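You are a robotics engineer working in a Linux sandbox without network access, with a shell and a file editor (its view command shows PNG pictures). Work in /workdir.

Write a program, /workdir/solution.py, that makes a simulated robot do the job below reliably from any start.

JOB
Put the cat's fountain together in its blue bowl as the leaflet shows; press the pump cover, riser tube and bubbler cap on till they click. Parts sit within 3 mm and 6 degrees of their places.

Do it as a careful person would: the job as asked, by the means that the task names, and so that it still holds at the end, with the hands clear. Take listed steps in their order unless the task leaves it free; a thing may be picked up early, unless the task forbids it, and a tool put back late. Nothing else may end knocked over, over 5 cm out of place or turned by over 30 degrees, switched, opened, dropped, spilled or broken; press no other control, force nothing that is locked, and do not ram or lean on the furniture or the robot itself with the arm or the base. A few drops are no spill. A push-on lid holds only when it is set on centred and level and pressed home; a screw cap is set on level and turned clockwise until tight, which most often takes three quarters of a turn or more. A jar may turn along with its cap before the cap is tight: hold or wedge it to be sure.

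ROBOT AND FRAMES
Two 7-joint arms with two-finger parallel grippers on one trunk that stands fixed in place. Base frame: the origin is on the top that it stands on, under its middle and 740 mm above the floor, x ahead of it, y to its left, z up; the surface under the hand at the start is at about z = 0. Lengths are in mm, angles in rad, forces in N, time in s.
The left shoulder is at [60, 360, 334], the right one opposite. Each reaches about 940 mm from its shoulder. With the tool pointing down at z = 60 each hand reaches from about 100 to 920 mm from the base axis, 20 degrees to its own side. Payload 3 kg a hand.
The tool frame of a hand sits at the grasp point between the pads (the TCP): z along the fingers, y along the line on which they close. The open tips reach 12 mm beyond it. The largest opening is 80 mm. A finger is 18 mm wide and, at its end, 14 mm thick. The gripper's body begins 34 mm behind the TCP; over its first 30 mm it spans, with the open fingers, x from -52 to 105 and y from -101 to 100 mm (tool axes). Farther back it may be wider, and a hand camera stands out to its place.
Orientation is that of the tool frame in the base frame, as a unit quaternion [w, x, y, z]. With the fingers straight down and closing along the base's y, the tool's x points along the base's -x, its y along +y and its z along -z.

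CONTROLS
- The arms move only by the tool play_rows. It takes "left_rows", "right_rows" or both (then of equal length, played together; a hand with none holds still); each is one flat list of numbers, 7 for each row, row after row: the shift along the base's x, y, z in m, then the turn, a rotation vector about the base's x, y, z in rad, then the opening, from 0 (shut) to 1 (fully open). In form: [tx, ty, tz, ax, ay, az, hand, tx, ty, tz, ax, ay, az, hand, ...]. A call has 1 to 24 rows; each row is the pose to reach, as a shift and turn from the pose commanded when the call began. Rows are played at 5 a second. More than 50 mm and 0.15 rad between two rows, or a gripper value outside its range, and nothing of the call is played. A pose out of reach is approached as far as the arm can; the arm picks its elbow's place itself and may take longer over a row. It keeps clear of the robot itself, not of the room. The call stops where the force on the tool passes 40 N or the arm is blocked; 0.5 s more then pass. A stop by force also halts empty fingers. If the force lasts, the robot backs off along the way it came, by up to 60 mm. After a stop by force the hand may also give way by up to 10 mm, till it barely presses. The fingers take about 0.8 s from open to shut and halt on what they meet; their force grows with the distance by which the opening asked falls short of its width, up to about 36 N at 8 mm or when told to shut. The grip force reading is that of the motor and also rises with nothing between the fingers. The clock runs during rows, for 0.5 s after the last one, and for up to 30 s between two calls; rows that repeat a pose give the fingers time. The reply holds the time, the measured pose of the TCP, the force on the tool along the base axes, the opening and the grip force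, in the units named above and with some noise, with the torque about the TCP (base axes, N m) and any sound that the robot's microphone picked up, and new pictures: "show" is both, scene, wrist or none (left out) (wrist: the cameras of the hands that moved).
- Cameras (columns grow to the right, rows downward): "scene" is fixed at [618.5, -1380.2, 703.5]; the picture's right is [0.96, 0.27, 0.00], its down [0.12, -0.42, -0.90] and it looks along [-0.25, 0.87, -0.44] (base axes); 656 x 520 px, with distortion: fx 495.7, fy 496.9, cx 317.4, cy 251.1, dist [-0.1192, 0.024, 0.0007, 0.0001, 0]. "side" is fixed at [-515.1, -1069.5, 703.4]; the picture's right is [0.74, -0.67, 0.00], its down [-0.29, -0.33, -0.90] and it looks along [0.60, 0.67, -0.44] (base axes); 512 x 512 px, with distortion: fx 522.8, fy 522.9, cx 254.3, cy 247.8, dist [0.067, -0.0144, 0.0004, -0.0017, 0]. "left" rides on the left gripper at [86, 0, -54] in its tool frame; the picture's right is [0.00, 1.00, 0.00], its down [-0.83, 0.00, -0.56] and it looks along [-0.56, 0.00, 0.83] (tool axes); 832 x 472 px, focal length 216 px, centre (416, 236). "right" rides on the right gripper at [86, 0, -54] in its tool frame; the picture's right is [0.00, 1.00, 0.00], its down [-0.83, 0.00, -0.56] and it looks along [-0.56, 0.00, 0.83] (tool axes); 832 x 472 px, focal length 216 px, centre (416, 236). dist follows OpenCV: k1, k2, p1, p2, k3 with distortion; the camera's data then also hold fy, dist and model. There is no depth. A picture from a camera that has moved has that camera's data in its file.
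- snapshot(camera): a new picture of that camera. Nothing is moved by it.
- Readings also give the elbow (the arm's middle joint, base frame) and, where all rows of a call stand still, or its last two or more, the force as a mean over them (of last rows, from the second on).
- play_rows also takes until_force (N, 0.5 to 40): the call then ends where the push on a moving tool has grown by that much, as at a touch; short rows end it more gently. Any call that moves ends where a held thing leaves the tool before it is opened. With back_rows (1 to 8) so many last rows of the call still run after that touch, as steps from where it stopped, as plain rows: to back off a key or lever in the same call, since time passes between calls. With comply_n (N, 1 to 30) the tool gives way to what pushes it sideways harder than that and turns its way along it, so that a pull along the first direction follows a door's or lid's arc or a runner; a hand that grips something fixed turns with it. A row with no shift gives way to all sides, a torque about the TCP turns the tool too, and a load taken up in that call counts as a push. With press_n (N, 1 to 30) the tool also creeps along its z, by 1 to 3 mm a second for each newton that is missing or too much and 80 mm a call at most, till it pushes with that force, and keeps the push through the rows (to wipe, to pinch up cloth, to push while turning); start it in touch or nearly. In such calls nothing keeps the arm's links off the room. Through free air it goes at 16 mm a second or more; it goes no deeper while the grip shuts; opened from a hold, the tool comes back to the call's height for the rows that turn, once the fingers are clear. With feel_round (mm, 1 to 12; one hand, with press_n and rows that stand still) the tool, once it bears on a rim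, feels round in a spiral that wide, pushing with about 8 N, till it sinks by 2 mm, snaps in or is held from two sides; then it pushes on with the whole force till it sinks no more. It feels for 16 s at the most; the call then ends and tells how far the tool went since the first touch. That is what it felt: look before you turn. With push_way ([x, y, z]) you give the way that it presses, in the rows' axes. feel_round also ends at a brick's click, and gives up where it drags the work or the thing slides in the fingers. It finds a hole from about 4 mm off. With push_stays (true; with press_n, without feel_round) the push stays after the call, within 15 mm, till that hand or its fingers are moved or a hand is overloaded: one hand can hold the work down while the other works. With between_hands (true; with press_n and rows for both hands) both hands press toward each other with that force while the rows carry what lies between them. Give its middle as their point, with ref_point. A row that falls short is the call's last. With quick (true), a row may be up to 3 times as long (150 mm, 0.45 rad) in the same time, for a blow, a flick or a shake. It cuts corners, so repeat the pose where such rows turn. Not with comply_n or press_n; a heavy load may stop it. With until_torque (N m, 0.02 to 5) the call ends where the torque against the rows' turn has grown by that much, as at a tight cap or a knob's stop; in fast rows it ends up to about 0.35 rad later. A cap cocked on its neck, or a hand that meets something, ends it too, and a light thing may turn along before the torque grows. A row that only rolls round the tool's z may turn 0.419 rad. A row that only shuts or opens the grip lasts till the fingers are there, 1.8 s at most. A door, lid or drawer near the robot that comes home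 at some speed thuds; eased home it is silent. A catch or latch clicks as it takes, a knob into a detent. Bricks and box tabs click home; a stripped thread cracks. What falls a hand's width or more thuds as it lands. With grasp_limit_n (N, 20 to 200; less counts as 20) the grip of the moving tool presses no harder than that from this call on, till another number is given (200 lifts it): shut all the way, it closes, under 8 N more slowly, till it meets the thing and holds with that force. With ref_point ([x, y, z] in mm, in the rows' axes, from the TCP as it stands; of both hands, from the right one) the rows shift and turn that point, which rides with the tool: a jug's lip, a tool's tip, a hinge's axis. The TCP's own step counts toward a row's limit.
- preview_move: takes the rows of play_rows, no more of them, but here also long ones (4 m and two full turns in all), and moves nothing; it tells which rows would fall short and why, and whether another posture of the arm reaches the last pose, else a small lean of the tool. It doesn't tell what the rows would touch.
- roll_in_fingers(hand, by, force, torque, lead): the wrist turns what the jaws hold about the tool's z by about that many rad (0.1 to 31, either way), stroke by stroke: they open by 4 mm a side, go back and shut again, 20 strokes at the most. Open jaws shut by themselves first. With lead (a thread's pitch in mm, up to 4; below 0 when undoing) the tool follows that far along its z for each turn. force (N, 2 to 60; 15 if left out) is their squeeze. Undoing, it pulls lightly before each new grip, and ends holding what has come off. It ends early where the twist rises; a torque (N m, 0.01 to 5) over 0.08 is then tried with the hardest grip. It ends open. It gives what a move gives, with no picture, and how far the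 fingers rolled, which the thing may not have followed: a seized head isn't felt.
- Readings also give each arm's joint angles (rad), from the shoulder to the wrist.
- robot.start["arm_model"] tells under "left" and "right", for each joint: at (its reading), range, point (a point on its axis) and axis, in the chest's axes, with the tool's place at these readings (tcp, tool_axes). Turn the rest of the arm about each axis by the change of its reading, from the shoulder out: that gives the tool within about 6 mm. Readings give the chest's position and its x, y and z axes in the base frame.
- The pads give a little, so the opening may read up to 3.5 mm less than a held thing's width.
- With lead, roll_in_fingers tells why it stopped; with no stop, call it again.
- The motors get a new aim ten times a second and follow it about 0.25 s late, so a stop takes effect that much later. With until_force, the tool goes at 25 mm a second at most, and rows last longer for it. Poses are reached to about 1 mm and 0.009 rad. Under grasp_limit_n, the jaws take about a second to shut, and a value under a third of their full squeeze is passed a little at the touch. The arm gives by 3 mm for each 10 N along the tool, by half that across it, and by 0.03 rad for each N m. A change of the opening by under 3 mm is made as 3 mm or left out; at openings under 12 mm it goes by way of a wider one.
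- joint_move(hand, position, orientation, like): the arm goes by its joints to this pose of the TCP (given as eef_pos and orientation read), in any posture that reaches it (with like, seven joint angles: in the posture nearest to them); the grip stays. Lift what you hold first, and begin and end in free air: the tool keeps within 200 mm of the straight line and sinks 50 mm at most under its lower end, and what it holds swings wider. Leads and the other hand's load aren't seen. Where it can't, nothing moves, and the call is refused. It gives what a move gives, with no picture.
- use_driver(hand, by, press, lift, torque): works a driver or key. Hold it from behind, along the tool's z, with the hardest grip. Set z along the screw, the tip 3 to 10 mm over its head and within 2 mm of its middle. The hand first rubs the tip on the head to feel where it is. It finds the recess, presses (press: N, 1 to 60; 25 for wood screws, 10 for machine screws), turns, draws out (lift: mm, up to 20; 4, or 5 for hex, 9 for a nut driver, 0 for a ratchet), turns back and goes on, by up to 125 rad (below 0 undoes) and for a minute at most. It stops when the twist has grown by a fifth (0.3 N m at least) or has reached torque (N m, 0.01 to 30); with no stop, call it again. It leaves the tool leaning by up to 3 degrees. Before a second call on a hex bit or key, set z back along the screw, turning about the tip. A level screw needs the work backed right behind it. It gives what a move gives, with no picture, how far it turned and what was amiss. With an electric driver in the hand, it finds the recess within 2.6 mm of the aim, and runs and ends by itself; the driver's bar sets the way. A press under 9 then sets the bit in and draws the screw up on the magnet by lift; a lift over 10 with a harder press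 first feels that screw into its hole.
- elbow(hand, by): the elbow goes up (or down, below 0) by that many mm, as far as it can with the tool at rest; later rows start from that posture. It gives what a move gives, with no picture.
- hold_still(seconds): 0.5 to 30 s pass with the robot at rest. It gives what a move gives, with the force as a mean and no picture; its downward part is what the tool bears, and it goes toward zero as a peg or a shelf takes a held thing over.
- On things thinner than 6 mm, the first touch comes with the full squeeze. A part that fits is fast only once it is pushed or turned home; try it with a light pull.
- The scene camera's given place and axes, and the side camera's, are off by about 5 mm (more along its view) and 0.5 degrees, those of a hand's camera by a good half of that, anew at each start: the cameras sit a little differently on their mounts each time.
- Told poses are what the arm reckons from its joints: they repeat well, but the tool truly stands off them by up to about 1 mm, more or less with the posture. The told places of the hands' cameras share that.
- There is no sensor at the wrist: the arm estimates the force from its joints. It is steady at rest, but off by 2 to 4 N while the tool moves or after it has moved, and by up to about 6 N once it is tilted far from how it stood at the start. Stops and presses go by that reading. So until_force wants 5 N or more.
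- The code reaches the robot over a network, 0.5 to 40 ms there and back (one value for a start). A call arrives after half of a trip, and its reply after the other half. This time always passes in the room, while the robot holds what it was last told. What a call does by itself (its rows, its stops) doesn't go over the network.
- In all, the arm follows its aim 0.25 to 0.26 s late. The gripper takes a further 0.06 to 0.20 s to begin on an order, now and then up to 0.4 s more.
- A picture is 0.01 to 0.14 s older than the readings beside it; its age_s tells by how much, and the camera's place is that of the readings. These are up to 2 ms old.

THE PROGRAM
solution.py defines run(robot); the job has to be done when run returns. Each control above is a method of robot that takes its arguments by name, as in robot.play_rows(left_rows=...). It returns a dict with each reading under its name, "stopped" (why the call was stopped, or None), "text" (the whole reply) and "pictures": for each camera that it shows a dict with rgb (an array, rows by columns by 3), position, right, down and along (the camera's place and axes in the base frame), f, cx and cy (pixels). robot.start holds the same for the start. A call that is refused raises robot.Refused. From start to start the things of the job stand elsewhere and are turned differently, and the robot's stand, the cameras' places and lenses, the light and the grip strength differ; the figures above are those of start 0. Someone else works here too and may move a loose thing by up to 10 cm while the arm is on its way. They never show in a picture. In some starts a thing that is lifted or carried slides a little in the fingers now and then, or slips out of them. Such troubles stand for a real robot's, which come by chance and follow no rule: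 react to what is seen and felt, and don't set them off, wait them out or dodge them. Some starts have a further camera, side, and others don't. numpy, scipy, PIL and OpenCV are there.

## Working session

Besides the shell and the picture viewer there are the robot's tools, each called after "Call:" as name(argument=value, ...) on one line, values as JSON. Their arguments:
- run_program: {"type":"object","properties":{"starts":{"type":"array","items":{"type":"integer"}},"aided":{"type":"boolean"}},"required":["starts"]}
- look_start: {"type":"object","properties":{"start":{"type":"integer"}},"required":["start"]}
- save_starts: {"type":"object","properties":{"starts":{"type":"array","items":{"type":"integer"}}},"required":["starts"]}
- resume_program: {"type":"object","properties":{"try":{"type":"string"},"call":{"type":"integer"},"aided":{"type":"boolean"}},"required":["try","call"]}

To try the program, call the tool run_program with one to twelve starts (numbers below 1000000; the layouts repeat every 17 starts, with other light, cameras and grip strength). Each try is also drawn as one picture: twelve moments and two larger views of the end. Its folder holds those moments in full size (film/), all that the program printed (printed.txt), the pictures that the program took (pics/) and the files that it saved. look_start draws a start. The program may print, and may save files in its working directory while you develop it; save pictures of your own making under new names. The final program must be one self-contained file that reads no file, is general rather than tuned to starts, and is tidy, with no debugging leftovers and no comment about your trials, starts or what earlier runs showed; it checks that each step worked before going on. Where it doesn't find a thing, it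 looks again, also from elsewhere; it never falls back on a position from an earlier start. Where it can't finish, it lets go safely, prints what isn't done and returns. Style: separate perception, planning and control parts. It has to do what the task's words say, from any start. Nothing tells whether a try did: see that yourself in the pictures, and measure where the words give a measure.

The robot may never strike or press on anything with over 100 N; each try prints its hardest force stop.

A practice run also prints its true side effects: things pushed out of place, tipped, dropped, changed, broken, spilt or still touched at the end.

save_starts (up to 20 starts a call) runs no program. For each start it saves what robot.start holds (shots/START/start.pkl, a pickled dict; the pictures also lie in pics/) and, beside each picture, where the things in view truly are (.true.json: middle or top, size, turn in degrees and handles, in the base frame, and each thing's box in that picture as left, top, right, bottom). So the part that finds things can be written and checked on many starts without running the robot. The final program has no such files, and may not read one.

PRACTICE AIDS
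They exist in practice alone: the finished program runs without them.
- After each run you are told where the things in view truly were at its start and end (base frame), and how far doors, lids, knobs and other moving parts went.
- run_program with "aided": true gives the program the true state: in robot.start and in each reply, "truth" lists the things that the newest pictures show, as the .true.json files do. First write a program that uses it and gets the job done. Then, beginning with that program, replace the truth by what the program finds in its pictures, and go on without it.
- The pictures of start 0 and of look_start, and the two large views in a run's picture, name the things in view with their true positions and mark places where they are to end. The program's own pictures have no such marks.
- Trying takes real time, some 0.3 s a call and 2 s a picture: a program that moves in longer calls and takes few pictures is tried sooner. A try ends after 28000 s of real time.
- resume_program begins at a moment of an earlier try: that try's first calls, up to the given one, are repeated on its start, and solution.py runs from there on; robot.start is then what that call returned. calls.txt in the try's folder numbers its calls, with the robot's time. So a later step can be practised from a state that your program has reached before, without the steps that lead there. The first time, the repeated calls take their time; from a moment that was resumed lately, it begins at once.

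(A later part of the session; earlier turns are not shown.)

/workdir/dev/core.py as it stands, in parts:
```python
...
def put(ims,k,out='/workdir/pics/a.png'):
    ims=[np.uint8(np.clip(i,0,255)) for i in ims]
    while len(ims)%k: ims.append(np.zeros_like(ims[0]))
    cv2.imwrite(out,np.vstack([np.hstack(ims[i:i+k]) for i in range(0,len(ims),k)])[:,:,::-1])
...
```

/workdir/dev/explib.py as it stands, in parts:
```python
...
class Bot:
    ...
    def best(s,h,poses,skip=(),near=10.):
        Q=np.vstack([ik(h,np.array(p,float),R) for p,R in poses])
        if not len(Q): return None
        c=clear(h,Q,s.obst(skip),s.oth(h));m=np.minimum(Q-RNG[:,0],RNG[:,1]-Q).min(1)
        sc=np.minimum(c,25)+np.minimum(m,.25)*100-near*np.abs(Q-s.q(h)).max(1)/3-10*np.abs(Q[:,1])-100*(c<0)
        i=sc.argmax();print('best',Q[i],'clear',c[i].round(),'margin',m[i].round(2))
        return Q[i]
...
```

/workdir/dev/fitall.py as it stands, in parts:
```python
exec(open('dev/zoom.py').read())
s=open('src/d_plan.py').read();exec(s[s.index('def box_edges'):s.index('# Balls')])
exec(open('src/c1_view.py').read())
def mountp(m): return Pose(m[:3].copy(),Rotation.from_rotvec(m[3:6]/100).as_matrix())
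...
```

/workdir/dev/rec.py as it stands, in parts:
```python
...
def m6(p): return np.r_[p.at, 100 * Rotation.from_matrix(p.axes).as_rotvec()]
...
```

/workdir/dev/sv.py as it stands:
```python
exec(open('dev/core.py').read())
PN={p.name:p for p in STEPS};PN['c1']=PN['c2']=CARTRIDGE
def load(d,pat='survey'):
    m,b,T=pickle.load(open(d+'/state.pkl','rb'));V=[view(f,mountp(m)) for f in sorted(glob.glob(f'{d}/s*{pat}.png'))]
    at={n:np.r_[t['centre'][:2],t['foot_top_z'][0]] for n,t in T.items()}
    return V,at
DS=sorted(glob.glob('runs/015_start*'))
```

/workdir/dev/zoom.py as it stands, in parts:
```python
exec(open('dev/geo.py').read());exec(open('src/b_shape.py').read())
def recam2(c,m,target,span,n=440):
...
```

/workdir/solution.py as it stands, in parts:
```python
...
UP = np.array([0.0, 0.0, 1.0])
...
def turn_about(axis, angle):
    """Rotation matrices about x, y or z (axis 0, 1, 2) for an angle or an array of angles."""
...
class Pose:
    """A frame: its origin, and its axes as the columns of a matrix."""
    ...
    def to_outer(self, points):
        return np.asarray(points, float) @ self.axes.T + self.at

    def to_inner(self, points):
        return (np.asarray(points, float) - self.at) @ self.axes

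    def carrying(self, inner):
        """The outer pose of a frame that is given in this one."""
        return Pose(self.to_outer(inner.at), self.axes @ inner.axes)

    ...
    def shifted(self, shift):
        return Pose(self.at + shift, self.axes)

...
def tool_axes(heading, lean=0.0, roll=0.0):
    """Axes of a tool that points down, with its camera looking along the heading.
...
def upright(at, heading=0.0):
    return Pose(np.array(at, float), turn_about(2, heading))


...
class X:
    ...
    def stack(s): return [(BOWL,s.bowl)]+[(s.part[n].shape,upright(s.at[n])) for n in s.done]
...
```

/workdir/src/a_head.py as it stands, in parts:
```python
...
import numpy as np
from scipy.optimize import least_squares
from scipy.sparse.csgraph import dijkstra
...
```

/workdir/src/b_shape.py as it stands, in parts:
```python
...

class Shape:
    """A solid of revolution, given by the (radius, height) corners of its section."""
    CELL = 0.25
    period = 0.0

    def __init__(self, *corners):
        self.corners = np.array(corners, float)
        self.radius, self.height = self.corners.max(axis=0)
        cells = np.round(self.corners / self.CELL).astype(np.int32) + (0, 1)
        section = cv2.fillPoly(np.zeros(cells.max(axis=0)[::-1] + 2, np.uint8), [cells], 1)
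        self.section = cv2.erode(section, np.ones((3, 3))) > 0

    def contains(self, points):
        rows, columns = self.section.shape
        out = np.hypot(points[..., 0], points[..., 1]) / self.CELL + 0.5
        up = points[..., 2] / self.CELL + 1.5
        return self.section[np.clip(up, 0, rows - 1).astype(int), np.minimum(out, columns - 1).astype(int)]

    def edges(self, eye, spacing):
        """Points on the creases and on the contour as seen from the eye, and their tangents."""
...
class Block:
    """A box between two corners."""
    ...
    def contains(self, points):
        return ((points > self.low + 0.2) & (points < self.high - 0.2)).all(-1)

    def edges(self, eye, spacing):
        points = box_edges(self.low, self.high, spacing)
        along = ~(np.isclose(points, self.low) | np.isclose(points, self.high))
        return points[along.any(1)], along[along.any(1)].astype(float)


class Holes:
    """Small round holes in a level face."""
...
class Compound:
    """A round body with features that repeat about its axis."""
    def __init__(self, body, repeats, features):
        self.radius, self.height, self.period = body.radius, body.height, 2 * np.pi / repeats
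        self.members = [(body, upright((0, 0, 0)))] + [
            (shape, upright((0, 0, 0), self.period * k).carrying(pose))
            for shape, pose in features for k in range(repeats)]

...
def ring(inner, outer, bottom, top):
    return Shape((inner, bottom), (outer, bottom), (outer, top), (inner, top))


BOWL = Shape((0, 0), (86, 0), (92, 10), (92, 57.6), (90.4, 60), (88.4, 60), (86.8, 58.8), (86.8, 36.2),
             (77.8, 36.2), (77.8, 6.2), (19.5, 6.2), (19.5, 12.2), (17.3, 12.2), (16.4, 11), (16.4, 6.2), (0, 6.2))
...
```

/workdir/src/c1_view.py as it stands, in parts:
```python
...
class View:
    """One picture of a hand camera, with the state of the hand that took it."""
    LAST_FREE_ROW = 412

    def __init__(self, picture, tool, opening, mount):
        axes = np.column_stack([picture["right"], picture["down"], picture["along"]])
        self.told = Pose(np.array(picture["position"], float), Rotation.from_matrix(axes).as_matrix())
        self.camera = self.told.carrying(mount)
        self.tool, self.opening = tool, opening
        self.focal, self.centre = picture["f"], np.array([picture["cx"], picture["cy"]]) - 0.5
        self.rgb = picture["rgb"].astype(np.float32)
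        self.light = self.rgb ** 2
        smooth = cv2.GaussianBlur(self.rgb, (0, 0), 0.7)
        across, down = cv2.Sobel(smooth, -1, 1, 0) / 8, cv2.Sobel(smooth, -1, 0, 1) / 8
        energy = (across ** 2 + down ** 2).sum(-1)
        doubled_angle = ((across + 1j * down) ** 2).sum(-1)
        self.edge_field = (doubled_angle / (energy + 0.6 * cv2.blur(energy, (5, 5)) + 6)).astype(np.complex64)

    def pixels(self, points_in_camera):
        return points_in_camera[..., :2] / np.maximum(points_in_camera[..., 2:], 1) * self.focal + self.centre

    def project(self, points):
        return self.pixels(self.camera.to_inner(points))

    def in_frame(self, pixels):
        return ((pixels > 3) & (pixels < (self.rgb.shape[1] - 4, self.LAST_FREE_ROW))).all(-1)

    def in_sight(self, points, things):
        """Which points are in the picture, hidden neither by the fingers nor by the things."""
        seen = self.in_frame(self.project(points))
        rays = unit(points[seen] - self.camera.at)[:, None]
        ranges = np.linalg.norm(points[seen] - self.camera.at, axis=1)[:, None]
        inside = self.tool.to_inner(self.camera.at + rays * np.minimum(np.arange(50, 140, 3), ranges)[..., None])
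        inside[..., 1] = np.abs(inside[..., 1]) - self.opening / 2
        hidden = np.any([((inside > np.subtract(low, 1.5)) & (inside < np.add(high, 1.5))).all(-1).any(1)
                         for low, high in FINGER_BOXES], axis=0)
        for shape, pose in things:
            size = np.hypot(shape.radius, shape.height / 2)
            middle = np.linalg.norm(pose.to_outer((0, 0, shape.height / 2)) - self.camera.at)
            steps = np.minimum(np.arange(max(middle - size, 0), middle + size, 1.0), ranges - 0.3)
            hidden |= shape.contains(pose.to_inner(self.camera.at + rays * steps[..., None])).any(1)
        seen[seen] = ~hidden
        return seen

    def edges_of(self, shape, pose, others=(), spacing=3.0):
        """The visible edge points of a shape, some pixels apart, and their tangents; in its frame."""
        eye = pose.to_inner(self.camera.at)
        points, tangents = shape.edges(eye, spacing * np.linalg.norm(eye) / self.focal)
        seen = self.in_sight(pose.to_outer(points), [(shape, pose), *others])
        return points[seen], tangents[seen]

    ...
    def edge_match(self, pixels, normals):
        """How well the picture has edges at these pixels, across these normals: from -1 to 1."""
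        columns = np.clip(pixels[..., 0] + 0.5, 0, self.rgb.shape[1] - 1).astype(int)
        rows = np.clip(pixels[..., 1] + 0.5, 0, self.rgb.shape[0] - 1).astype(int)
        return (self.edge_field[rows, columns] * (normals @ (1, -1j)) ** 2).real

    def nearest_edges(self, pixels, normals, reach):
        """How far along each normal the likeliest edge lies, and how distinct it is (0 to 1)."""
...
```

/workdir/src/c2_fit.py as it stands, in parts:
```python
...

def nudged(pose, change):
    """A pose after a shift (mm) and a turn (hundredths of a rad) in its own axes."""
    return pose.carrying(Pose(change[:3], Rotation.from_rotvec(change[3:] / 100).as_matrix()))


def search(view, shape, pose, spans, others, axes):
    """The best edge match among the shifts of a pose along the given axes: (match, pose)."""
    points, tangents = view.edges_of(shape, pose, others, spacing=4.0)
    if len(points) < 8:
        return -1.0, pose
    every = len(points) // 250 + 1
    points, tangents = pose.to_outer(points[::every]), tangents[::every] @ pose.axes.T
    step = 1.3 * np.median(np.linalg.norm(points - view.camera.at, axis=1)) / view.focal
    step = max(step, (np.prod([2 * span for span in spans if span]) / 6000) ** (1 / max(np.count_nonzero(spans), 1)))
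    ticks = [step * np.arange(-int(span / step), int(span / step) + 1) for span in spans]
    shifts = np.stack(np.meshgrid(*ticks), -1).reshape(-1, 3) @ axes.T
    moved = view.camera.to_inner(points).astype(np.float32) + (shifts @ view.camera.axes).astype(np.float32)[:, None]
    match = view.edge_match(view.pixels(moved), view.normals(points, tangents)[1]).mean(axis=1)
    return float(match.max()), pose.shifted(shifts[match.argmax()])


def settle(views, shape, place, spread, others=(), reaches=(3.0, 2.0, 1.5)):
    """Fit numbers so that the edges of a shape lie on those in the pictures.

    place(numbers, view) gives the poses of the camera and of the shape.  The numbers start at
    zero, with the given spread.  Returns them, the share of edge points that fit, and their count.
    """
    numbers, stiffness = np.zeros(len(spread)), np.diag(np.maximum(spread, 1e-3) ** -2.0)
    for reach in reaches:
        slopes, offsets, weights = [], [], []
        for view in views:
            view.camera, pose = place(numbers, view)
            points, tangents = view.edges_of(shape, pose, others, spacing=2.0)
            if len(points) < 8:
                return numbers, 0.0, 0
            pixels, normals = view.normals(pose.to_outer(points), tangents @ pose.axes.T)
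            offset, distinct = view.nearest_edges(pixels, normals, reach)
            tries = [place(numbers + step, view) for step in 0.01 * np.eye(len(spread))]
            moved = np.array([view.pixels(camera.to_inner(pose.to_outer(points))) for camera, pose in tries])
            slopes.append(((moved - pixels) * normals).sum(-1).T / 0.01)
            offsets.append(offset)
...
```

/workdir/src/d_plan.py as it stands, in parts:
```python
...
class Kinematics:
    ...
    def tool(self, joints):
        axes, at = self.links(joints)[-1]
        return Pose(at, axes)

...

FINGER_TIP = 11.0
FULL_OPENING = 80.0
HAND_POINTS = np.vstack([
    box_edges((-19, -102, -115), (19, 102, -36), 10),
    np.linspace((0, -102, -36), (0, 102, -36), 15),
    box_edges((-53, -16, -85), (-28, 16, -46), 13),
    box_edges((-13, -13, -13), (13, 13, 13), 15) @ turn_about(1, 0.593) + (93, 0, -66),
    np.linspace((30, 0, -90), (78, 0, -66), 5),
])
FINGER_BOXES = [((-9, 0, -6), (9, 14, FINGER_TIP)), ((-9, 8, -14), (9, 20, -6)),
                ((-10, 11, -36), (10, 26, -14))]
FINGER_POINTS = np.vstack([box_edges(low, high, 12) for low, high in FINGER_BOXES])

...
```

```bash
cd /workdir && mkdir -p old && cp -r src old/src_v1 && cp solution.py old/sol_x2.py && python3 - <<'E'
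s=open('src/b_shape.py').read()
head=s[:s.index("BOWL = Shape(")]
head=head.replace('''    CELL = 0.25
    period = 0.0

    def __init__(self, *corners):
''','''    CELL = 0.25
    period = 0.0

    def __init__(self, *corners):
        self.body = self
''').replace('''        self.radius, self.height, self.period = body.radius, body.height, 2 * np.pi / repeats
''','''        self.body, self.radius, self.height = body, body.radius, body.height
        self.period = 2 * np.pi / repeats
''')
head+='''# Colours, against the white of the gripper: the middle and the spread of
# log(red / green), log(blue / green) and log(brightness).
WOOD = (0.31, -0.28, -0.9), (0.11, 0.13, 0.9)
BLUE = (-0.38, 0.20, -0.9), (0.15, 0.10, 0.7)
BLACK = (0.02, -0.02, -1.7), (0.09, 0.09, 0.45)
GREY = (0.01, 0.00, -0.75), (0.07, 0.07, 0.45)
WHITE = (0.03, -0.05, -0.3), (0.07, 0.08, 0.45)
STEEL = (0.03, -0.05, -0.5), (0.07, 0.08, 0.8)
GREEN = (-0.60, -0.08, -0.8), (0.25, 0.10, 0.6)
PINK = (0.47, 0.16, -0.5), (0.16, 0.09, 0.7)
YELLOW = (0.14, -1.00, -0.5), (0.10, 0.30, 0.5)


@dataclass(frozen=True, eq=False)
class Kind:
    """What a thing looks like; bulk lists the (radius, top) of the cylinders that cover it."""
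    name: str
    colour: tuple
    shape: Shape
    bulk: tuple


@dataclass(frozen=True, eq=False)
class Part(Kind):
    """A part of the fountain: how it is held, and where it ends in the bowl."""
    width: float          # between the pads
    tips: float           # height of the fingers' lowest point over its foot
    entry: float          # height of its foot over the table where the fit begins
    seat: float           # height of its foot over the table when it is home
    leans: tuple = (0,)   # of the tool, in degrees, in the order of choice
    clicks: bool = False
    soft: bool = False

    def grip(self, lean):
        """The pose of the tool in the part's frame, for a lean in degrees."""
        lean = np.radians(lean)
        reach = FINGER_TIP * np.cos(lean) + FINGER_HALF_WIDTH * abs(np.sin(lean))
        return Pose((self.tips + reach) * UP, tool_axes(0.0, lean))


@dataclass(frozen=True, eq=False)
class Thing:
    """A thing at a pose; support is the share of its edges that the pictures bore out."""
    kind: Kind
    pose: Pose
    support: float = 1.0

    @property
    def middle(self):
        return self.pose.to_outer(self.kind.shape.height / 2 * UP)

    @property
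    def tilt(self):
        return np.arccos(np.clip(self.pose.axes[2, 2], -1, 1))


BOWL = Kind("bowl", BLUE,
            Shape((0, 0), (86, 0), (92, 10), (92, 57.6), (90.4, 60), (88.4, 60), (86.8, 58.8), (86.8, 36.2),
                  (77.8, 36.2), (77.8, 6.2), (19.5, 6.2), (19.5, 12.2), (17.3, 12.2), (16.4, 11), (16.4, 6.2),
                  (0, 6.2)),
            bulk=((92, 60),))
STAND = Kind("impeller stand", WHITE, Shape((0, 0), (19, 0), (19, 4), (9, 4), (9, 11), (6.3, 11), (6.3, 4), (0, 4)),
             bulk=((19, 4), (9, 11)))
IN_STAND = upright((0, 0, 4))
WELL_AT = upright((55, 0, 0))
WELL_HOLES = Holes(2.7, [(0, 0, 3), *(turn_about(2, np.arange(6) * np.pi / 3) @ (12, 0, 3))])
RIB = Block((34, -1.2, 3), (85.5, 1.2, 6))
VANE = Block((2.6, -0.6, 18.2), (9.5, 0.6, 26.8))

MOTOR = Part("pump motor", BLACK,
             Shape((0, 0), (15, 0), (16, 1), (16, 18), (12.6, 18), (12.6, 21), (11.5, 22), (6.6, 22), (5.5, 20.8),
                   (5.5, 5.5), (0, 5.5)),
             bulk=((16, 22),), width=32, tips=11, entry=12, seat=6)
IMPELLER = Part("impeller", WHITE,
                Compound(Shape((0, 0), (5, 0), (5, 16.6), (9.3, 16.6), (9.3, 18.2), (2.7, 18.2), (2.7, 26.8),
                               (0, 26.8)), 6, [(VANE, upright((0, 0, 0)))]),
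                bulk=((9.5, 27),), width=19, tips=18.5, entry=28, seat=11.5, leans=(0, 10, 15))
COVER = Part("pump cover", GREY,
             Shape((13, 0), (16, 0), (16, 18), (15, 19), (6, 19), (6, 28), (5, 29), (3.9, 29), (3.9, 17), (13, 17)),
             bulk=((16, 19), (6, 29)), width=32, tips=5, entry=28, seat=24, clicks=True)
FOAM = Part("foam sleeve", BLACK, ring(20, 27.5, 0, 26),
            bulk=((27.5, 26),), width=55, tips=13, entry=12, seat=6, soft=True, leans=(0, -10))
RISER = Part("riser tube", WHITE,
             Shape((6, 0), (9, 0), (9, 62), (6.3, 62.4), (6.3, 69), (5.3, 70), (3.7, 70), (3.7, 10)),
             bulk=((9, 70),), width=18, tips=33, entry=53, seat=43, clicks=True)
HOLDER = Part("filter holder", WHITE,
              Compound(Shape((17.4, 0), (86.5, 0), (86.5, 3), (21.1, 3), (21.1, 22), (17.4, 22)), 2,
                       [(ring(20.6, 24, 3, 9.5), WELL_AT), (WELL_HOLES, WELL_AT),
                        (RIB, upright((0, 0, 0), np.pi / 3)), (RIB, upright((0, 0, 0), -np.pi / 3))]),
              bulk=((86.5, 10), (21, 22)), width=42, tips=11.5, entry=60, seat=36, leans=(-47, -52))
CARTRIDGE = Part("charcoal cartridge", GREEN, Shape((0, 0), (19, 0), (20, 1), (20, 14.6), (17.3, 16), (0, 16)),
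                 bulk=((20, 16),), width=40, tips=8.8, entry=46, seat=39, leans=(15, 10, 20, 0))
DISC = Part("drinking disc", STEEL,
            Shape((9.4, 0), (17, 0), (17, 3), (84, 3), (81, 6), (14, 6), (14, 22), (9.4, 22)),
            bulk=((84, 6), (14, 22)), width=28, tips=12, entry=105, seat=54, leans=(0, -10, 10))
CUP = Part("spout cup", PINK, Shape((9.4, 0), (14.4, 0), (27, 17.3), (27, 28), (12, 22.6), (12, 28), (9.4, 28)),
           bulk=((27, 28),), width=54, tips=12, entry=105, seat=76, leans=(0, -10, 10))
CAP = Part("bubbler cap", YELLOW, Shape((6.5, 0), (12, 0), (12, 12.3), (8, 16), (0, 16), (0, 10), (6.5, 10)),
           bulk=((12, 16),), width=24, tips=2.5, entry=113, seat=105, clicks=True)
STEPS = [MOTOR, IMPELLER, COVER, FOAM, RISER, HOLDER, CARTRIDGE, CARTRIDGE, DISC, CUP, CAP]
'''
head=head.replace('''class Shape:''','''FULL_OPENING = 80.0
FINGER_TIP = 11.0
FINGER_HALF_WIDTH = 9.0
FINGER_BOXES = [((-9, 0, -6), (9, 14, FINGER_TIP)), ((-9, 8, -14), (9, 20, -6)), ((-10, 11, -36), (10, 26, -14))]


class Shape:''',1)
open('src/b_shape.py','w').write(head)

s=open('src/d_plan.py').read()
s=s.replace("FINGER_TIP = 11.0\nFULL_OPENING = 80.0\n","").replace('''FINGER_BOXES = [((-9, 0, -6), (9, 14, FINGER_TIP)), ((-9, 8, -14), (9, 20, -6)),
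                ((-10, 11, -36), (10, 26, -14))]
''','')
open('src/d_plan.py','w').write(s)

s=open('src/c1_view.py').read()
s=s.replace('''    def pixels(self, points_in_camera):''','''        self.tint = None

    def likeness(self, colour):
        """For each pixel, how near it comes to a colour: from 0 to 1."""
        if self.tint is None:
            smooth = cv2.GaussianBlur(self.rgb, (0, 0), 0.8) + 8
            red, green, blue = np.log(smooth / np.median(smooth[self.GRIPPER_BODY], axis=(0, 1))).transpose(2, 0, 1)
            self.tint = np.dstack([red - green, blue - green, (red + green + blue) / 3])
        middle, spread = np.float32(colour)
        return np.exp(-0.5 * (((self.tint - middle) / spread) ** 2).sum(-1))

    def read(self, image, pixels):
        """The values of an image of the picture's size at the nearest pixels."""
        columns = np.clip(pixels[..., 0] + 0.5, 0, image.shape[1] - 1).astype(int)
        rows = np.clip(pixels[..., 1] + 0.5, 0, image.shape[0] - 1).astype(int)
        return image[rows, columns]

    def pixels(self, points_in_camera):''').replace("astype(np.complex64)\n\n        self.tint","astype(np.complex64)\n        self.tint")
s=s.replace("    LAST_FREE_ROW = 412\n","    LAST_FREE_ROW = 412\n    GRIPPER_BODY = np.s_[-30:-8, 250:-250]\n")
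s=s.replace('''        columns = np.clip(pixels[..., 0] + 0.5, 0, self.rgb.shape[1] - 1).astype(int)
        rows = np.clip(pixels[..., 1] + 0.5, 0, self.rgb.shape[0] - 1).astype(int)
        return (self.edge_field[rows, columns] * (normals @ (1, -1j)) ** 2).real''','''        return (self.read(self.edge_field, pixels) * (normals @ (1, -1j)) ** 2).real''')
a=s.index("    def in_sight");b=s.index("    def edges_of")
s=s[:a]+'''    def in_sight(self, points, solids=()):
        """Which points are in the picture, hidden neither by the fingers nor by any (shape, pose)."""
        seen = self.in_frame(self.project(points))
        ranges = np.linalg.norm(points - self.camera.at, axis=1)
        rays = (points - self.camera.at) / ranges[:, None]
        eye, slopes = self.tool.to_inner(self.camera.at), rays @ self.tool.axes + 1e-9
        for low, high in FINGER_BOXES:
            box = np.array([low, high]) + (0, self.opening / 2, 0) + [[-1.5], [1.5]]
            for corners in (box, box * (1, -1, 1)):
                crossings = (corners[:, None] - eye) / slopes
                seen &= crossings.min(0).max(1) > np.minimum(crossings.max(0).min(1), ranges)
        for shape, pose in solids:
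            size = np.hypot(shape.radius, shape.height / 2)
            middle = pose.to_outer(shape.height / 2 * UP) - self.camera.at
            near = seen & (np.linalg.norm(np.cross(rays, middle), axis=1) < size)
            steps = np.minimum((rays[near] @ middle)[:, None] + np.arange(-size, size, 1.0), ranges[near, None] - 0.3)
            along = np.float32(rays[near] @ pose.axes)[:, None] * np.maximum(steps, 0, dtype=np.float32)[..., None]
            seen[near] = ~shape.contains(np.float32(pose.to_inner(self.camera.at)) + along).any(1)
        return seen

'''+s[b:]
s=s.replace('''        seen = self.in_sight(pose.to_outer(points), [(shape, pose), *others])
''','''        solids = [(shape, pose)] + [(other.kind.shape.body, other.pose) for other in others]
        seen = self.in_sight(pose.to_outer(points), solids)
''')
open('src/c1_view.py','w').write(s)

open('src/c2_fit.py','w').write('''

def nudged(pose, change):
    """A pose after a shift (mm) and a turn (hundredths of a rad) in its own axes."""
    return pose.carrying(Pose(change[:3], Rotation.from_rotvec(change[3:] / 100).as_matrix()))


def best_shift(views, shape, pose, spans, others):
    """The best edge match among the shifts of a pose along the base's axes: (match, pose)."""
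    nearest = min(np.linalg.norm(pose.at - view.camera.at) / view.focal for view in views)
    volume = np.prod([2 * span for span in spans if span])
    step = max(1.2 * nearest, (volume / 6000) ** (1 / max(np.count_nonzero(spans), 1)))
    ticks = [step * np.arange(-int(span / step), int(span / step) + 1) for span in spans]
    shifts = np.stack(np.meshgrid(*ticks), -1).reshape(-1, 3)
    total, count = np.zeros(len(shifts)), 8
    for view in views:
        points, tangents = view.edges_of(shape, pose, others, spacing=4.0)
        every = len(points) // 250 + 1
        points, tangents = pose.to_outer(points[::every]), tangents[::every] @ pose.axes.T
        moved = np.float32(view.camera.to_inner(points)) + np.float32(shifts @ view.camera.axes)[:, None]
        total += view.edge_match(view.pixels(moved), view.normals(points, tangents)[1]).sum(axis=1)
        count += len(points)
    return total.max() / count, pose.shifted(shifts[total.argmax()])


def best_turn(views, shape, pose):
    """The pose, turned about its own axis to where the shape's features match best."""
    turns = turn_about(2, np.arange(0, shape.period, 0.6 / shape.radius))
    total = np.zeros(len(turns))
    for view in views:
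        points, tangents = shape.edges(pose.to_inner(view.camera.at), 2.0 + shape.radius / 50)
        for k, turn in enumerate(turns):
            turned = pose.to_outer(points @ turn.T)
            pixels, normals = view.normals(turned, tangents @ (pose.axes @ turn).T)
            total[k] += view.edge_match(pixels, normals)[view.in_sight(turned)].sum()
    return Pose(pose.at, pose.axes @ turns[total.argmax()])


def settle(views, shape, place, spread, others=(), reaches=(3.0, 2.0, 1.5)):
    """Fit numbers so that the edges of a shape lie on those in the pictures.

    place(numbers, view) gives the poses of the camera and of the shape.  The numbers start at
    zero, with the given spread.  Returns them, and the share of edge points that fit.
    """
    numbers, stiffness = np.zeros(len(spread)), np.diag(np.maximum(spread, 1e-3) ** -2.0)
    for reach in reaches:
        found = []
        for view in views:
            view.camera, pose = place(numbers, view)
            points, tangents = view.edges_of(shape, pose, others, spacing=2.0)
            if len(points) < 12:
                continue
            pixels, normals = view.normals(pose.to_outer(points), tangents @ pose.axes.T)
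            tries = [place(numbers + step, view) for step in 0.01 * np.eye(len(spread))]
            moved = np.array([view.pixels(camera.to_inner(pose.to_outer(points))) for camera, pose in tries])
            found.append((((moved - pixels) * normals).sum(-1).T / 0.01, *view.nearest_edges(pixels, normals, reach)))
        if not found:
            return numbers, 0.0
        slopes, offsets, weights = map(np.concatenate, zip(*found))
        change = np.zeros(len(spread))
        for _ in range(6):
            trust = weights / (1 + (4 * (slopes @ change - offsets) / reach) ** 2)
            change = np.linalg.solve(slopes.T @ (slopes * trust[:, None]) + stiffness,
                                     slopes.T @ (trust * offsets) - stiffness @ numbers)
        numbers = numbers + change
    return numbers, float((weights * (np.abs(slopes @ change - offsets) < 0.7)).sum() / (len(weights) + 4))


def sight(views, guess, spans, spread, others=(), any_turn=False):
    """Search for a thing round its guessed pose, then fit it closely.

    spans is how far to search along the base's axes; spread is the trust in the outcome
    of that search: three shifts and two tilts, along and about those axes.
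    """
    shape = guess.kind.shape
    pose = best_shift(views, shape.body if any_turn else shape, guess.pose, spans, others)[1]
    if any_turn and shape.period:
        pose = best_shift(views, shape, best_turn(views, shape, pose), np.minimum(spans, 2.0), others)[1]

    def placed(numbers):
        spin = numbers[5] * pose.axes[:, 2]
        return pose.moved(numbers[:3], (np.r_[numbers[3:5], 0] + spin) / 100)

    numbers, support = settle(views, shape, lambda numbers, view: (view.camera, placed(numbers)),
                              np.r_[spread, 10 if shape.period else 0], others)
    return Thing(guess.kind, placed(numbers), support)


def calibrate(views, bowl):
    """The camera's true pose in its told one, and the bowl, from several views of the empty bowl."""
    loosely = [sight([view], bowl, (12, 12, 9), (3, 3, 3, 2, 2)).pose for view in views]
    marks = np.array([(0, 0, 6), (0, 0, 60)])
    spread = np.array([3, 3, 4, 0.6, 0.6, 0.6, 10, 10])

    def place(numbers, view):
        return nudged(view.told, numbers[:6]), bowl.pose.shifted(np.r_[numbers[6:], 0])

    def misfit(numbers):
        gaps = [camera.to_inner(pose.to_outer(marks)) - view.camera.to_inner(seen.to_outer(marks))
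                for view, seen in zip(views, loosely) for camera, pose in [place(numbers, view)]]
        return np.r_[np.ravel(gaps) / 0.4, numbers / spread]

    rough = least_squares(misfit, np.zeros(8), loss="soft_l1").x
    fine, support = settle(views, BOWL.shape, lambda numbers, view: place(rough + numbers, view), spread / 5)
    return nudged(Pose(np.zeros(3)), (rough + fine)[:6]), Thing(BOWL, place(rough + fine, views[0])[1], support)
''')
open('src/c3_survey.py','w').write('''

def table_grid(low, high, step):
    xs, ys = (np.arange(a, b + 1, step) for a, b in zip(low, high))
    return np.stack(np.meshgrid(xs, ys, [0.0], indexing="ij"), -1)[:, :, 0]


def circle(radius, height, count=8):
    return turn_about(2, np.linspace(0, 2 * np.pi, count, endpoint=False)) @ (radius, 0, height)


def colour_scores(views, kind, places):
    """How much each place looks like a thing of this colour on a ground of another."""
    inside = np.vstack([circle(radius - 2.5, share * top) for radius, top in kind.bulk for share in (0.25, 0.75)])
    outside = circle(kind.shape.radius + 14, 0, 12)
    scores = [np.zeros(len(places))]
    for view in views:
        likeness = view.likeness(kind.colour)
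        within, without = (view.read(likeness, view.project(places[:, None] + points)).mean(1)
                           for points in (inside, outside))
        scores.append((within - 0.6 * without) * view.in_frame(view.project(places)))
    return np.sort(scores, axis=0)[-3:].mean(axis=0)


def nearest_views(views, place, count=3):
    shown = [view for view in views if view.in_sight(place[None])[0]] or views
    return sorted(shown, key=lambda view: np.linalg.norm(view.camera.at - place))[:count]


def candidates(views, kind, places, known, count):
    """The likeliest upright things of a kind on the table, each with its merit."""
    for other in known:
        places = places[np.hypot(*(places - other.middle).T[:2]) > other.kind.shape.radius + kind.shape.radius - 6]
    scores, found = colour_scores(views, kind, places), []
    for _ in range(count):
        place, score = places[scores.argmax()], scores.max()
        if score < 0.08:
            break
        scores[np.linalg.norm(places - place, axis=1) < max(kind.shape.radius, 14)] = 0
        thing = sight(nearest_views(views, place), Thing(kind, upright(place)), (10, 10, 0), (2, 2, 0, 0, 0),
                      known, any_turn=True)
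        found.append((thing.support + 0.4 * min(score, 0.5), thing, score))
    return found
''')
E
cat > dev/d1.py <<'E'
exec(open('dev/sv.py').read())
G=table_grid((30,-940),(520,60),5).reshape(-1,3);G=G[np.hypot(G[:,0]-60,G[:,1]+360)>85]
import collections;R=collections.defaultdict(list)
for d in DS:
    V,at=load(d);t=time.time();known=[]
    tr=lambda k:[a for n,a in at.items() if n==k.name or (k is BOWL and 'bowl' in n) or (k is CARTRIDGE and n in('c1','c2'))]
    for ks,n in (([BOWL],1),([HOLDER,DISC],2),([FOAM,CUP,CARTRIDGE,STAND,MOTOR,COVER,RISER,CAP],5)):
        new=[]
        for k in ks:
            C=candidates(V,k,G,known,n);good=[c for c in C if min(np.linalg.norm(c[1].pose.at-a) for a in tr(k))<4];bad=[c for c in C if not any(c is g for g in good)]
            R[k.name].append((min([c[1].support for c in good],default=0),min([c[2] for c in good],default=0),max([c[1].support for c in bad],default=0),max([c[2] for c in bad],default=0),max([np.min([np.linalg.norm(c[1].pose.at-a) for a in tr(k)]) for c in good],default=9)))
            new+=[c[1] for c in good]
        known+=new
    print(d[-3:],round(time.time()-t,1),end='; ')
print()
for n,r in R.items(): r=np.array(r);print('%-18s'%n,'sup',r[:,0],'col min',r[:,1].min().round(2),'| bad sup',r[:,2].max().round(2),'col',r[:,3].max().round(2),'err',r[:,4].max().round(1))
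E
python3 dev/d1.py
```

```text
102 5.9; 104 6.6; 106 6.7; 110 7.2; 111 6.2; 113 6.8; 114 6.3; 118 6.4; 
bowl               sup [0.6  0.   0.51 0.6  0.32 0.41 0.53 0.51] col min 0.0 | bad sup 0.28 col 0.48 err 9.0
filter holder      sup [0.61 0.68 0.55 0.73 0.66 0.75 0.55 0.49] col min 0.55 | bad sup 0.25 col 0.53 err 2.1
drinking disc      sup [0.76 0.83 0.56 0.72 0.78 0.82 0.84 0.66] col min 0.51 | bad sup 0.45 col 0.71 err 1.5
foam sleeve        sup [0.78 0.84 0.61 0.62 0.8  0.81 0.85 0.7 ] col min 0.5 | bad sup 0.25 col 0.26 err 2.8
spout cup          sup [0.75 0.8  0.72 0.7  0.8  0.72 0.87 0.77] col min 0.41 | bad sup 0.33 col 0.27 err 1.3
charcoal cartridge sup [0.8  0.74 0.53 0.63 0.73 0.66 0.74 0.53] col min 0.23 | bad sup 0.3 col 0.2 err 2.9
impeller stand     sup [0.73 0.75 0.58 0.63 0.65 0.72 0.73 0.66] col min 0.51 | bad sup 0.51 col 0.64 err 2.2
pump motor         sup [0.67 0.67 0.56 0.54 0.59 0.65 0.72 0.59] col min 0.41 | bad sup 0.5 col 0.48 err 1.5
pump cover         sup [0.73 0.72 0.57 0.55 0.63 0.7  0.74 0.63] col min 0.53 | bad sup 0.44 col 0.57 err 2.0
riser tube         sup [0.82 0.82 0.56 0.   0.8  0.78 0.   0.76] col min 0.0 | bad sup 0.29 col 0.77 err 9.0
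bubbler cap        sup [0.83 0.83 0.62 0.71 0.49 0.79 0.39 0.47] col min 0.14 | bad sup 0.56 col 0.49 err 3.8
```

```bash
cd /workdir && cat > dev/d2.py <<'E'
exec(open('dev/sv.py').read())
for d in DS:
    V,at=load(d);C,_=load(d,'cal');m0=pickle.load(open(d+'/state.pkl','rb'))[0]
    for v in V+C: v.camera=v.told
    b=Thing(BOWL,upright(at['fountain bowl']));t=time.time()
    m,bw=calibrate(C,b);m2,bw2=calibrate(C+V[2:3],b);print(d[-3:],m0,'\n   ',m6(m),round(bw.support,2),bw.pose.at-b.pose.at,'\n   ',m6(m2),round(bw2.support,2),round(time.time()-t,1))
    for v in V: v.camera=v.told.carrying(m)
    for n,k in (('foam sleeve',FOAM),('spout cup',CUP)):
        print('     ',*[(lambda s:'%s %.2f'%(np.round((s.pose.at-at[n])[:2],1),s.support))(sight([v],Thing(k,upright(at[n])),(6,6,0),(2,2,0,0,0))) for v in V if v.in_sight(at[n][None])[0]])
E
python3 dev/d2.py
```

```text
102 [ 0.2   0.99  0.17  0.02 -0.06  0.04] 
    [ 0.2   0.99  0.17  0.02 -0.06  0.04] 0.67 [0.13 0.36 0.  ] 
    [ 0.16  1.    0.17  0.03 -0.02 -0.  ] 0.69 1.4
      [0.4 0.1] 0.78 [ 0.3 -0.2] 0.77 [1.1 0.3] 0.74 [2.4 0.7] 0.82
      [-0.6 -3.4] 0.41 [0.2 0.4] 0.79 [1.2 0.6] 0.83 [1.1 1.3] 0.83
104 [ 1.93  1.32 -2.37  0.5   0.69  0.15] 
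    [ 1.94  1.32 -2.37  0.5   0.68  0.16] 0.69 [-0.38 -1.05  0.  ] 
    [ 2.18  1.18 -2.33  0.39  0.53  0.25] 0.68 1.3
      [-0.3 -0.5] 0.82 [-0.5 -0.4] 0.84 [-0.7 -0.4] 0.81 [ 0.4 -0.3] 0.88
      [0.3 1.8] 0.53 [-0.3  1. ] 0.81 [-0.2 -0.3] 0.92 [-0.5 -0.4] 0.85
106 [-1.03  4.12 -5.37 -0.15  0.12 -0.82] 
    [-0.26  4.07 -5.38 -0.17 -0.38  0.06] 0.63 [-0.59 -0.53  0.  ] 
    [ 0.87  4.49 -5.44  0.13 -1.06 -0.4 ] 0.59 1.4
      [ 0.2 -0.9] 0.74 [ 0.8 -0.5] 0.81 [0.2 1.4] 0.79 [-2.5  0.1] 0.88
      [ 3.7 -3.7] 0.00 [3.1 3.2] 0.78 [ 0.2 -0.3] 0.82 [ 0.2 -0.5] 0.91
110 [ 0.67 -1.76  1.3   0.1   0.09  0.05] 
    [ 0.66 -1.76  1.3   0.1   0.09  0.05] 0.69 [-1.89 -0.25  0.  ] 
    [ 1.21 -1.37  1.22  0.38 -0.25  0.29] 0.61 1.4
      [-0.2  0.1] 0.74 [-0.2 -0.6] 0.72 [1.5 1.4] 0.86
      [-0.9  0.5] 0.65 [ 0.2 -0.5] 0.78 [1.2 1.2] 0.91 [0.2 1.4] 0.90
111 [-0.95 -0.31 -0.51  0.15 -0.33  0.38] 
    [-0.96 -0.31 -0.51  0.15 -0.33  0.38] 0.68 [-0.46 -0.2   0.  ] 
    [-1.    0.02 -0.59  0.39 -0.29 -0.04] 0.68 1.5
      [ 0.6 -1.1] 0.74 [ 1.3 -0.8] 0.79 [ 0.5 -0.3] 0.87 [-0.8  0.5] 0.91
      [ 1.5 -1. ] 0.79 [0.2 0.3] 0.92 [0.1 0.2] 0.92
113 [ 0.54 -0.65 -2.21 -0.04  0.06 -0.19] 
    [ 0.53 -0.65 -2.21 -0.04  0.07 -0.19] 0.68 [ 0.07 -0.48  0.  ] 
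    [ 0.7  -0.05 -2.35  0.37 -0.03 -0.36] 0.61 1.4
      [ 1.9 -2.2] 0.80 [ 1.9 -1.8] 0.81 [ 2.5 -1.2] 0.85 [ 2.  -0.1] 0.88
      [ 0.3 -5. ] 0.67 [ 2.9 -3.5] 0.33 [ 1.7 -1.6] 0.79 [ 1.1 -0.1] 0.92 [0.7 0.5] 0.87
114 [-0.11 -2.12  1.35  0.06 -0.28 -0.22] 
    [-0.11 -2.12  1.35  0.06 -0.28 -0.22] 0.71 [-0.83  0.1   0.  ] 
    [-0.12 -2.03  1.33  0.13 -0.27 -0.36] 0.71 1.5
      [-0.1 -0.6] 0.83 [-0.2  0.4] 0.87 [0.  0.1] 0.84 [0.3 2.4] 0.91
      [0.2 0.5] 0.78 [0.7 0.9] 0.91 [-0.2  0.9] 0.94
118 [ 0.79  1.71 -8.31 -0.29  0.07 -0.22] 
    [ 1.11  1.88 -8.36 -0.19 -0.11 -0.13] 0.61 [-0.19 -0.36  0.  ] 
    [ 1.64  1.97 -8.34 -0.13 -0.44 -0.17] 0.6 1.4
      [ 0.3 -0.4] 0.77 [ 0.3 -0.7] 0.80 [-0.3  0.5] 0.69 [-1.3 -0.3] 0.88
      [-0.   1.2] 0.77 [-0.7  0.6] 0.89 [-0.8 -0.2] 0.80
```

```bash
cd /workdir && python3 - <<'E'
s=open('src/c3_survey.py').read()
a=s.index("        thing = sight(nearest_views")
s=s[:a]+'''        guess = Thing(kind, upright(place))
        fits = [sight([view], guess, (11, 11, 0), (2, 2, 0, 0, 0), known, any_turn=True)
                for view in nearest_views(views, place)]
        thing = agreed(fits)
        found.append((thing.support + 0.4 * min(score, 0.5), thing, score))
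    return found
'''
s=s.replace('''def candidates(''','''def agreed(fits):
    """Of the fits to single pictures, the best pair that tells the same place, as one thing."""
    def backing(fit):
        return max((other.support for other in fits
                    if other is not fit and np.linalg.norm(other.middle - fit.middle) < 4.5), default=0.0)

    best = max(fits, key=lambda fit: fit.support + 0.9 * backing(fit))
    return replace(best, support=(best.support + backing(best)) / 2)


def candidates(''')
open('src/c3_survey.py','w').write(s)
E
python3 dev/d1.py; cat > dev/d3.py <<'E'
exec(open('dev/sv.py').read())
G=table_grid((30,-940),(520,60),5);F=G.reshape(-1,3);ims=[]
for d,k,n in ((DS[3],RISER,'riser tube'),(DS[6],RISER,'riser tube'),(DS[6],CAP,'bubbler cap'),(DS[7],CAP,'bubbler cap')):
    V,at=load(d);s=colour_scores(V,k,F).reshape(G.shape[:2]);im=np.repeat(cv2.resize(np.clip(s*300,0,255),None,fx=4,fy=4,interpolation=0)[...,None],3,2).astype(np.uint8)
    cv2.circle(im,(int((at[n][1]+940)*.8),int((at[n][0]-30)*.8)),22,(255,0,0));ims.append(im)
put(ims,2)
E
python3 dev/d3.py
```

```text
102 5.9; 104 6.3; 106 6.6; 110 6.5; 111 6.2; 113 6.3; 114 6.1; 118 6.3; 
bowl               sup [0.69 0.33 0.57 0.66 0.31 0.46 0.68 0.58] col min 0.47 | bad sup 0.0 col 0.0 err 3.1
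filter holder      sup [0.72 0.78 0.72 0.83 0.74 0.79 0.77 0.76] col min 0.55 | bad sup 0.26 col 0.53 err 2.6
drinking disc      sup [0.8  0.85 0.79 0.82 0.83 0.83 0.85 0.8 ] col min 0.51 | bad sup 0.5 col 0.71 err 1.6
foam sleeve        sup [0.77 0.83 0.8  0.8  0.83 0.83 0.85 0.78] col min 0.5 | bad sup 0.28 col 0.26 err 2.8
spout cup          sup [0.84 0.88 0.87 0.9  0.91 0.89 0.93 0.85] col min 0.41 | bad sup 0.35 col 0.27 err 1.7
charcoal cartridge sup [0.77 0.75 0.65 0.73 0.85 0.77 0.79 0.63] col min 0.23 | bad sup 0.38 col 0.2 err 2.8
impeller stand     sup [0.77 0.74 0.64 0.73 0.77 0.79 0.76 0.65] col min 0.51 | bad sup 0.5 col 0.64 err 1.9
pump motor         sup [0.71 0.71 0.64 0.7  0.69 0.72 0.74 0.64] col min 0.41 | bad sup 0.5 col 0.48 err 2.4
pump cover         sup [0.78 0.73 0.73 0.3  0.71 0.71 0.75 0.67] col min 0.41 | bad sup 0.44 col 0.57 err 3.0
riser tube         sup [0.83 0.81 0.82 0.   0.82 0.78 0.   0.81] col min 0.0 | bad sup 0.27 col 0.77 err 9.0
bubbler cap        sup [0.85 0.82 0.77 0.44 0.65 0.78 0.81 0.69] col min 0.14 | bad sup 0.59 col 0.49 err 1.9
```

View /workdir/pics/a.png

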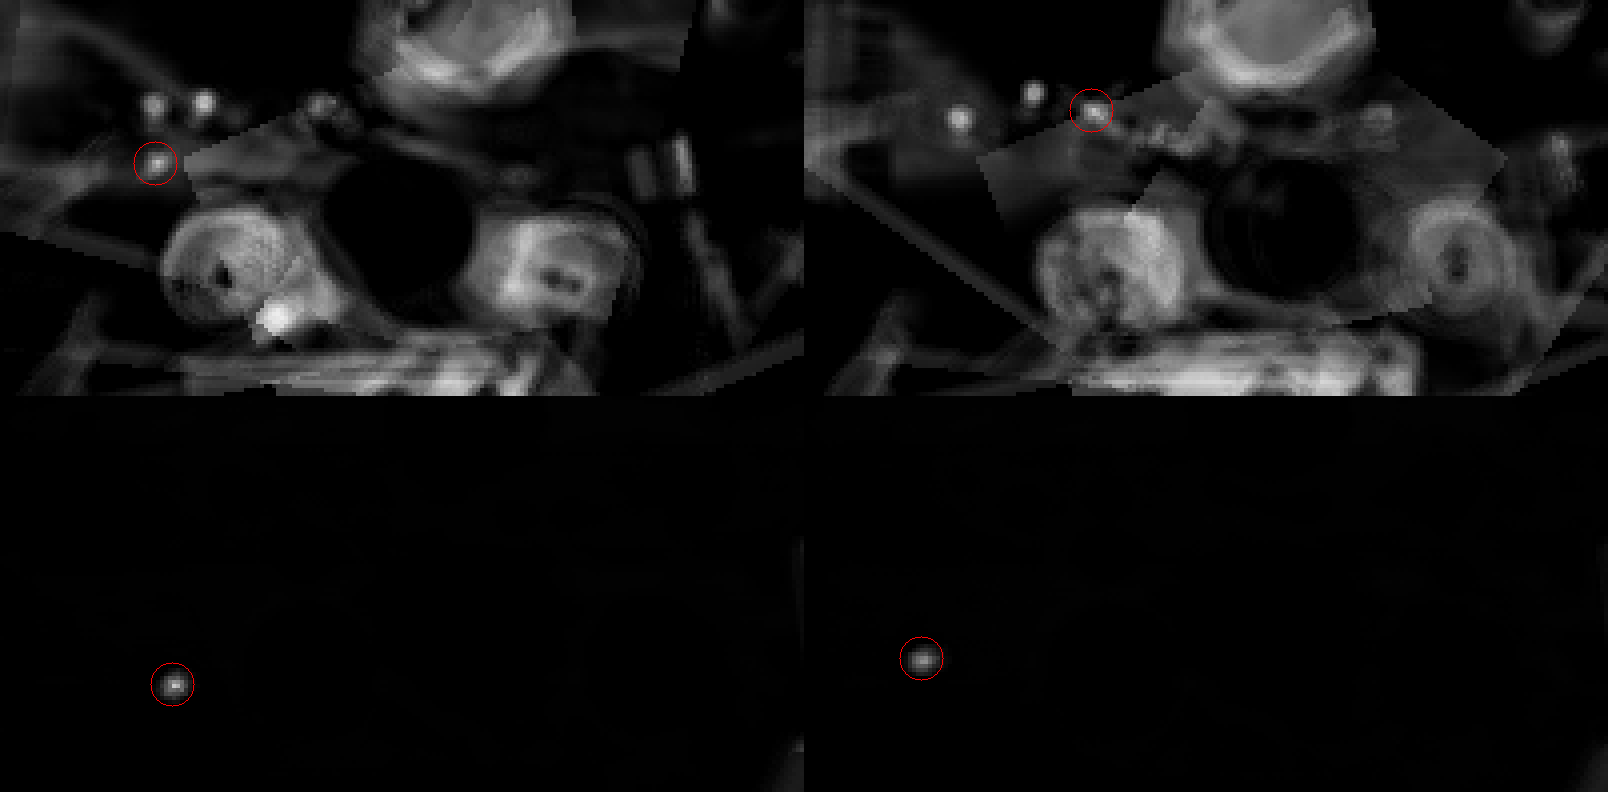

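```bash
cd /workdir && cat > src/c3_survey.py <<'E'


def circle(radius, height, count=8):
    return turn_about(2, np.linspace(0, 2 * np.pi, count, endpoint=False)) @ (radius, 0, height)


def apart(points, place):
    """Level distance."""
    return np.linalg.norm((points - place)[..., :2], axis=-1)


def agreed(fits):
    """Of the fits to single pictures, the best pair that tells the same place, as one thing."""
    def backing(fit):
        return max((other.support for other in fits
                    if other is not fit and np.linalg.norm(other.middle - fit.middle) < 5), default=0.0)

    best = max(fits, key=lambda fit: fit.support + 0.9 * backing(fit))
    return replace(best, support=(best.support + backing(best)) / 2)


class Survey:
    """Finds things on the table in several pictures from above."""
    STEP = 5.0
    FOUND = 0.5
    SURE = 0.7

    def __init__(self, views, foot):
        self.views, self.foot = views, foot
        eyes = np.array([view.camera.at[:2] for view in views])
        ticks = [np.arange(low, high, self.STEP) for low, high in zip(eyes.min(0) - 220, eyes.max(0) + 260)]
        self.places = np.stack(np.meshgrid(*ticks, [0.0], indexing="ij"), -1)[:, :, 0]
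        self.wood = [view.likeness(WOOD) for view in views]

    def colour_scores(self, kind):
        """How much each place looks like a thing of this colour with wood round it."""
        inside = np.vstack([circle(radius - 2.5, share * top, 6) for radius, top in kind.bulk for share in (0.2, 0.8)])
        outside = circle(kind.shape.radius + 14, 0)
        scores = []
        for view, wood in zip(self.views, self.wood):
            within, around = (view.read(image, view.project(self.places[..., None, :] + points)).mean(-1)
                              for image, points in ((view.likeness(kind.colour), inside), (wood, outside)))
            scores.append(within * (0.25 + around) * view.in_frame(view.project(self.places)))
        return np.sort(scores, axis=0)[-3:].mean(axis=0)

    def nearest_views(self, place, known):
        """The three nearest views, those with a free line of sight first."""
        solids = [(other.kind.shape.body, other.pose) for other in known]
        return sorted(self.views, key=lambda view: np.linalg.norm(view.camera.at - place)
                      - 400 * view.in_sight(place + circle(15, 8), solids).mean())[:3]

    def candidates(self, kind, known, wanted):
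        """Upright things of a kind that the pictures bear out, each with its merit."""
        scores, radius = self.colour_scores(kind), kind.shape.radius
        scores *= apart(self.places, self.foot) > 65 + radius
        for other in known:
            scores *= apart(self.places, other.middle) > other.kind.shape.radius + radius - 8
        peaks = (scores == maximum_filter(scores, int(3 + radius / 4))) & (scores > 0.2 * scores.max())
        found = []
        for score, place in sorted(zip(scores[peaks], self.places[peaks]), key=lambda peak: -peak[0])[:12]:
            span = 9 + radius / 6
            thing = agreed([sight([view], Thing(kind, upright(place)), (span, span, 0), (2, 2, 0, 0, 0), known, True)
                            for view in self.nearest_views(place, known)])
            found.append((thing.support + 0.4 * min(score, 0.5), thing, score))
            if sum(other.support > self.SURE for _, other, _ in found) >= wanted:
                break
        return found
E
sed -i 's/^from scipy.optimize import least_squares/from scipy.ndimage import maximum_filter\nfrom scipy.optimize import least_squares/' src/a_head.py
cat > dev/d1.py <<'E'
exec(open('dev/sv.py').read())
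import collections;R=collections.defaultdict(list)
for d in DS:
    V,at=load(d);t=time.time();known=[];S=Survey(V,np.array([60,-360,0]))
    tr=lambda k:[a for n,a in at.items() if n==k.name or (k is BOWL and 'bowl' in n) or (k is CARTRIDGE and n in('c1','c2'))]
    for ks in ([BOWL],[HOLDER,DISC],[FOAM,CUP,CARTRIDGE,STAND,MOTOR,COVER,RISER,CAP]):
        new=[]
        for k in ks:
            C=S.candidates(k,known,9 if k.shape.radius<50 else 2);good=[c for c in C if min(np.linalg.norm(c[1].pose.at-a) for a in tr(k))<5];bad=[c for c in C if not any(c is g for g in good)]
            for c in bad:
                if c[1].support>.45: print('   bad',k.name,'on',min(at,key=lambda n:apart(at[n],c[1].pose.at)),'%.2f %.2f'%(c[1].support,c[2]),end=';')
            R[k.name].append((min([c[1].support for c in good],default=0),min([c[2] for c in good],default=0),max([c[1].support for c in bad],default=0),max([i for i,c in enumerate(C) if any(c is g for g in good)],default=99),max([np.min([np.linalg.norm(c[1].pose.at-a) for a in tr(k)]) for c in good],default=9)))
            new+=[c[1] for c in good]
        known+=new
    print(d[-3:],round(time.time()-t,1))
for n,r in R.items(): r=np.array(r);print('%-18s'%n,'sup',r[:,0],'col min',r[:,1].min().round(2),'| bad sup',r[:,2].max().round(2),'rank',r[:,3].max().round(2),'err',r[:,4].max().round(1))
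E
python3 dev/d1.py
```

```text
   bad pump cover on pump motor 0.49 0.36;102 23.1
   bad pump cover on pump motor 0.49 0.40;104 23.0
   bad drinking disc on filter holder 0.48 0.66;   bad charcoal cartridge on c2 0.67 0.27;106 23.6
   bad pump motor on pump cover 0.48 0.26;   bad pump cover on impeller 0.47 0.48;110 24.0
   bad pump motor on pump cover 0.47 0.39;111 23.2
   bad pump motor on pump cover 0.53 0.15;113 25.5
   bad pump motor on pump cover 0.49 0.18;   bad pump cover on pump motor 0.60 0.30;114 23.8
   bad drinking disc on filter holder 0.50 0.64;118 22.5
bowl               sup [0.69 0.65 0.57 0.66 0.66 0.64 0.68 0.58] col min 0.39 | bad sup 0.0 rank 0.0 err 2.1
filter holder      sup [0.72 0.77 0.73 0.83 0.74 0.8  0.77 0.76] col min 0.45 | bad sup 0.28 rank 0.0 err 2.6
drinking disc      sup [0.   0.85 0.79 0.82 0.83 0.82 0.85 0.8 ] col min 0.0 | bad sup 0.5 rank 99.0 err 9.0
foam sleeve        sup [0.78 0.83 0.8  0.8  0.83 0.83 0.85 0.78] col min 0.49 | bad sup 0.34 rank 0.0 err 2.8
spout cup          sup [0.83 0.88 0.86 0.9  0.92 0.89 0.92 0.85] col min 0.4 | bad sup 0.0 rank 0.0 err 1.7
charcoal cartridge sup [0.8  0.76 0.67 0.72 0.85 0.77 0.79 0.62] col min 0.21 | bad sup 0.67 rank 1.0 err 2.8
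impeller stand     sup [0.76 0.75 0.65 0.75 0.76 0.78 0.76 0.64] col min 0.55 | bad sup 0.42 rank 3.0 err 2.4
pump motor         sup [0.71 0.71 0.64 0.7  0.69 0.72 0.74 0.65] col min 0.32 | bad sup 0.53 rank 0.0 err 2.4
pump cover         sup [0.77 0.72 0.73 0.73 0.71 0.74 0.75 0.67] col min 0.56 | bad sup 0.6 rank 0.0 err 1.6
riser tube         sup [0.82 0.81 0.83 0.8  0.82 0.78 0.8  0.82] col min 0.44 | bad sup 0.34 rank 8.0 err 2.5
bubbler cap        sup [0.85 0.82 0.77 0.84 0.83 0.78 0.82 0.73] col min 0.38 | bad sup 0.41 rank 0.0 err 1.9
```

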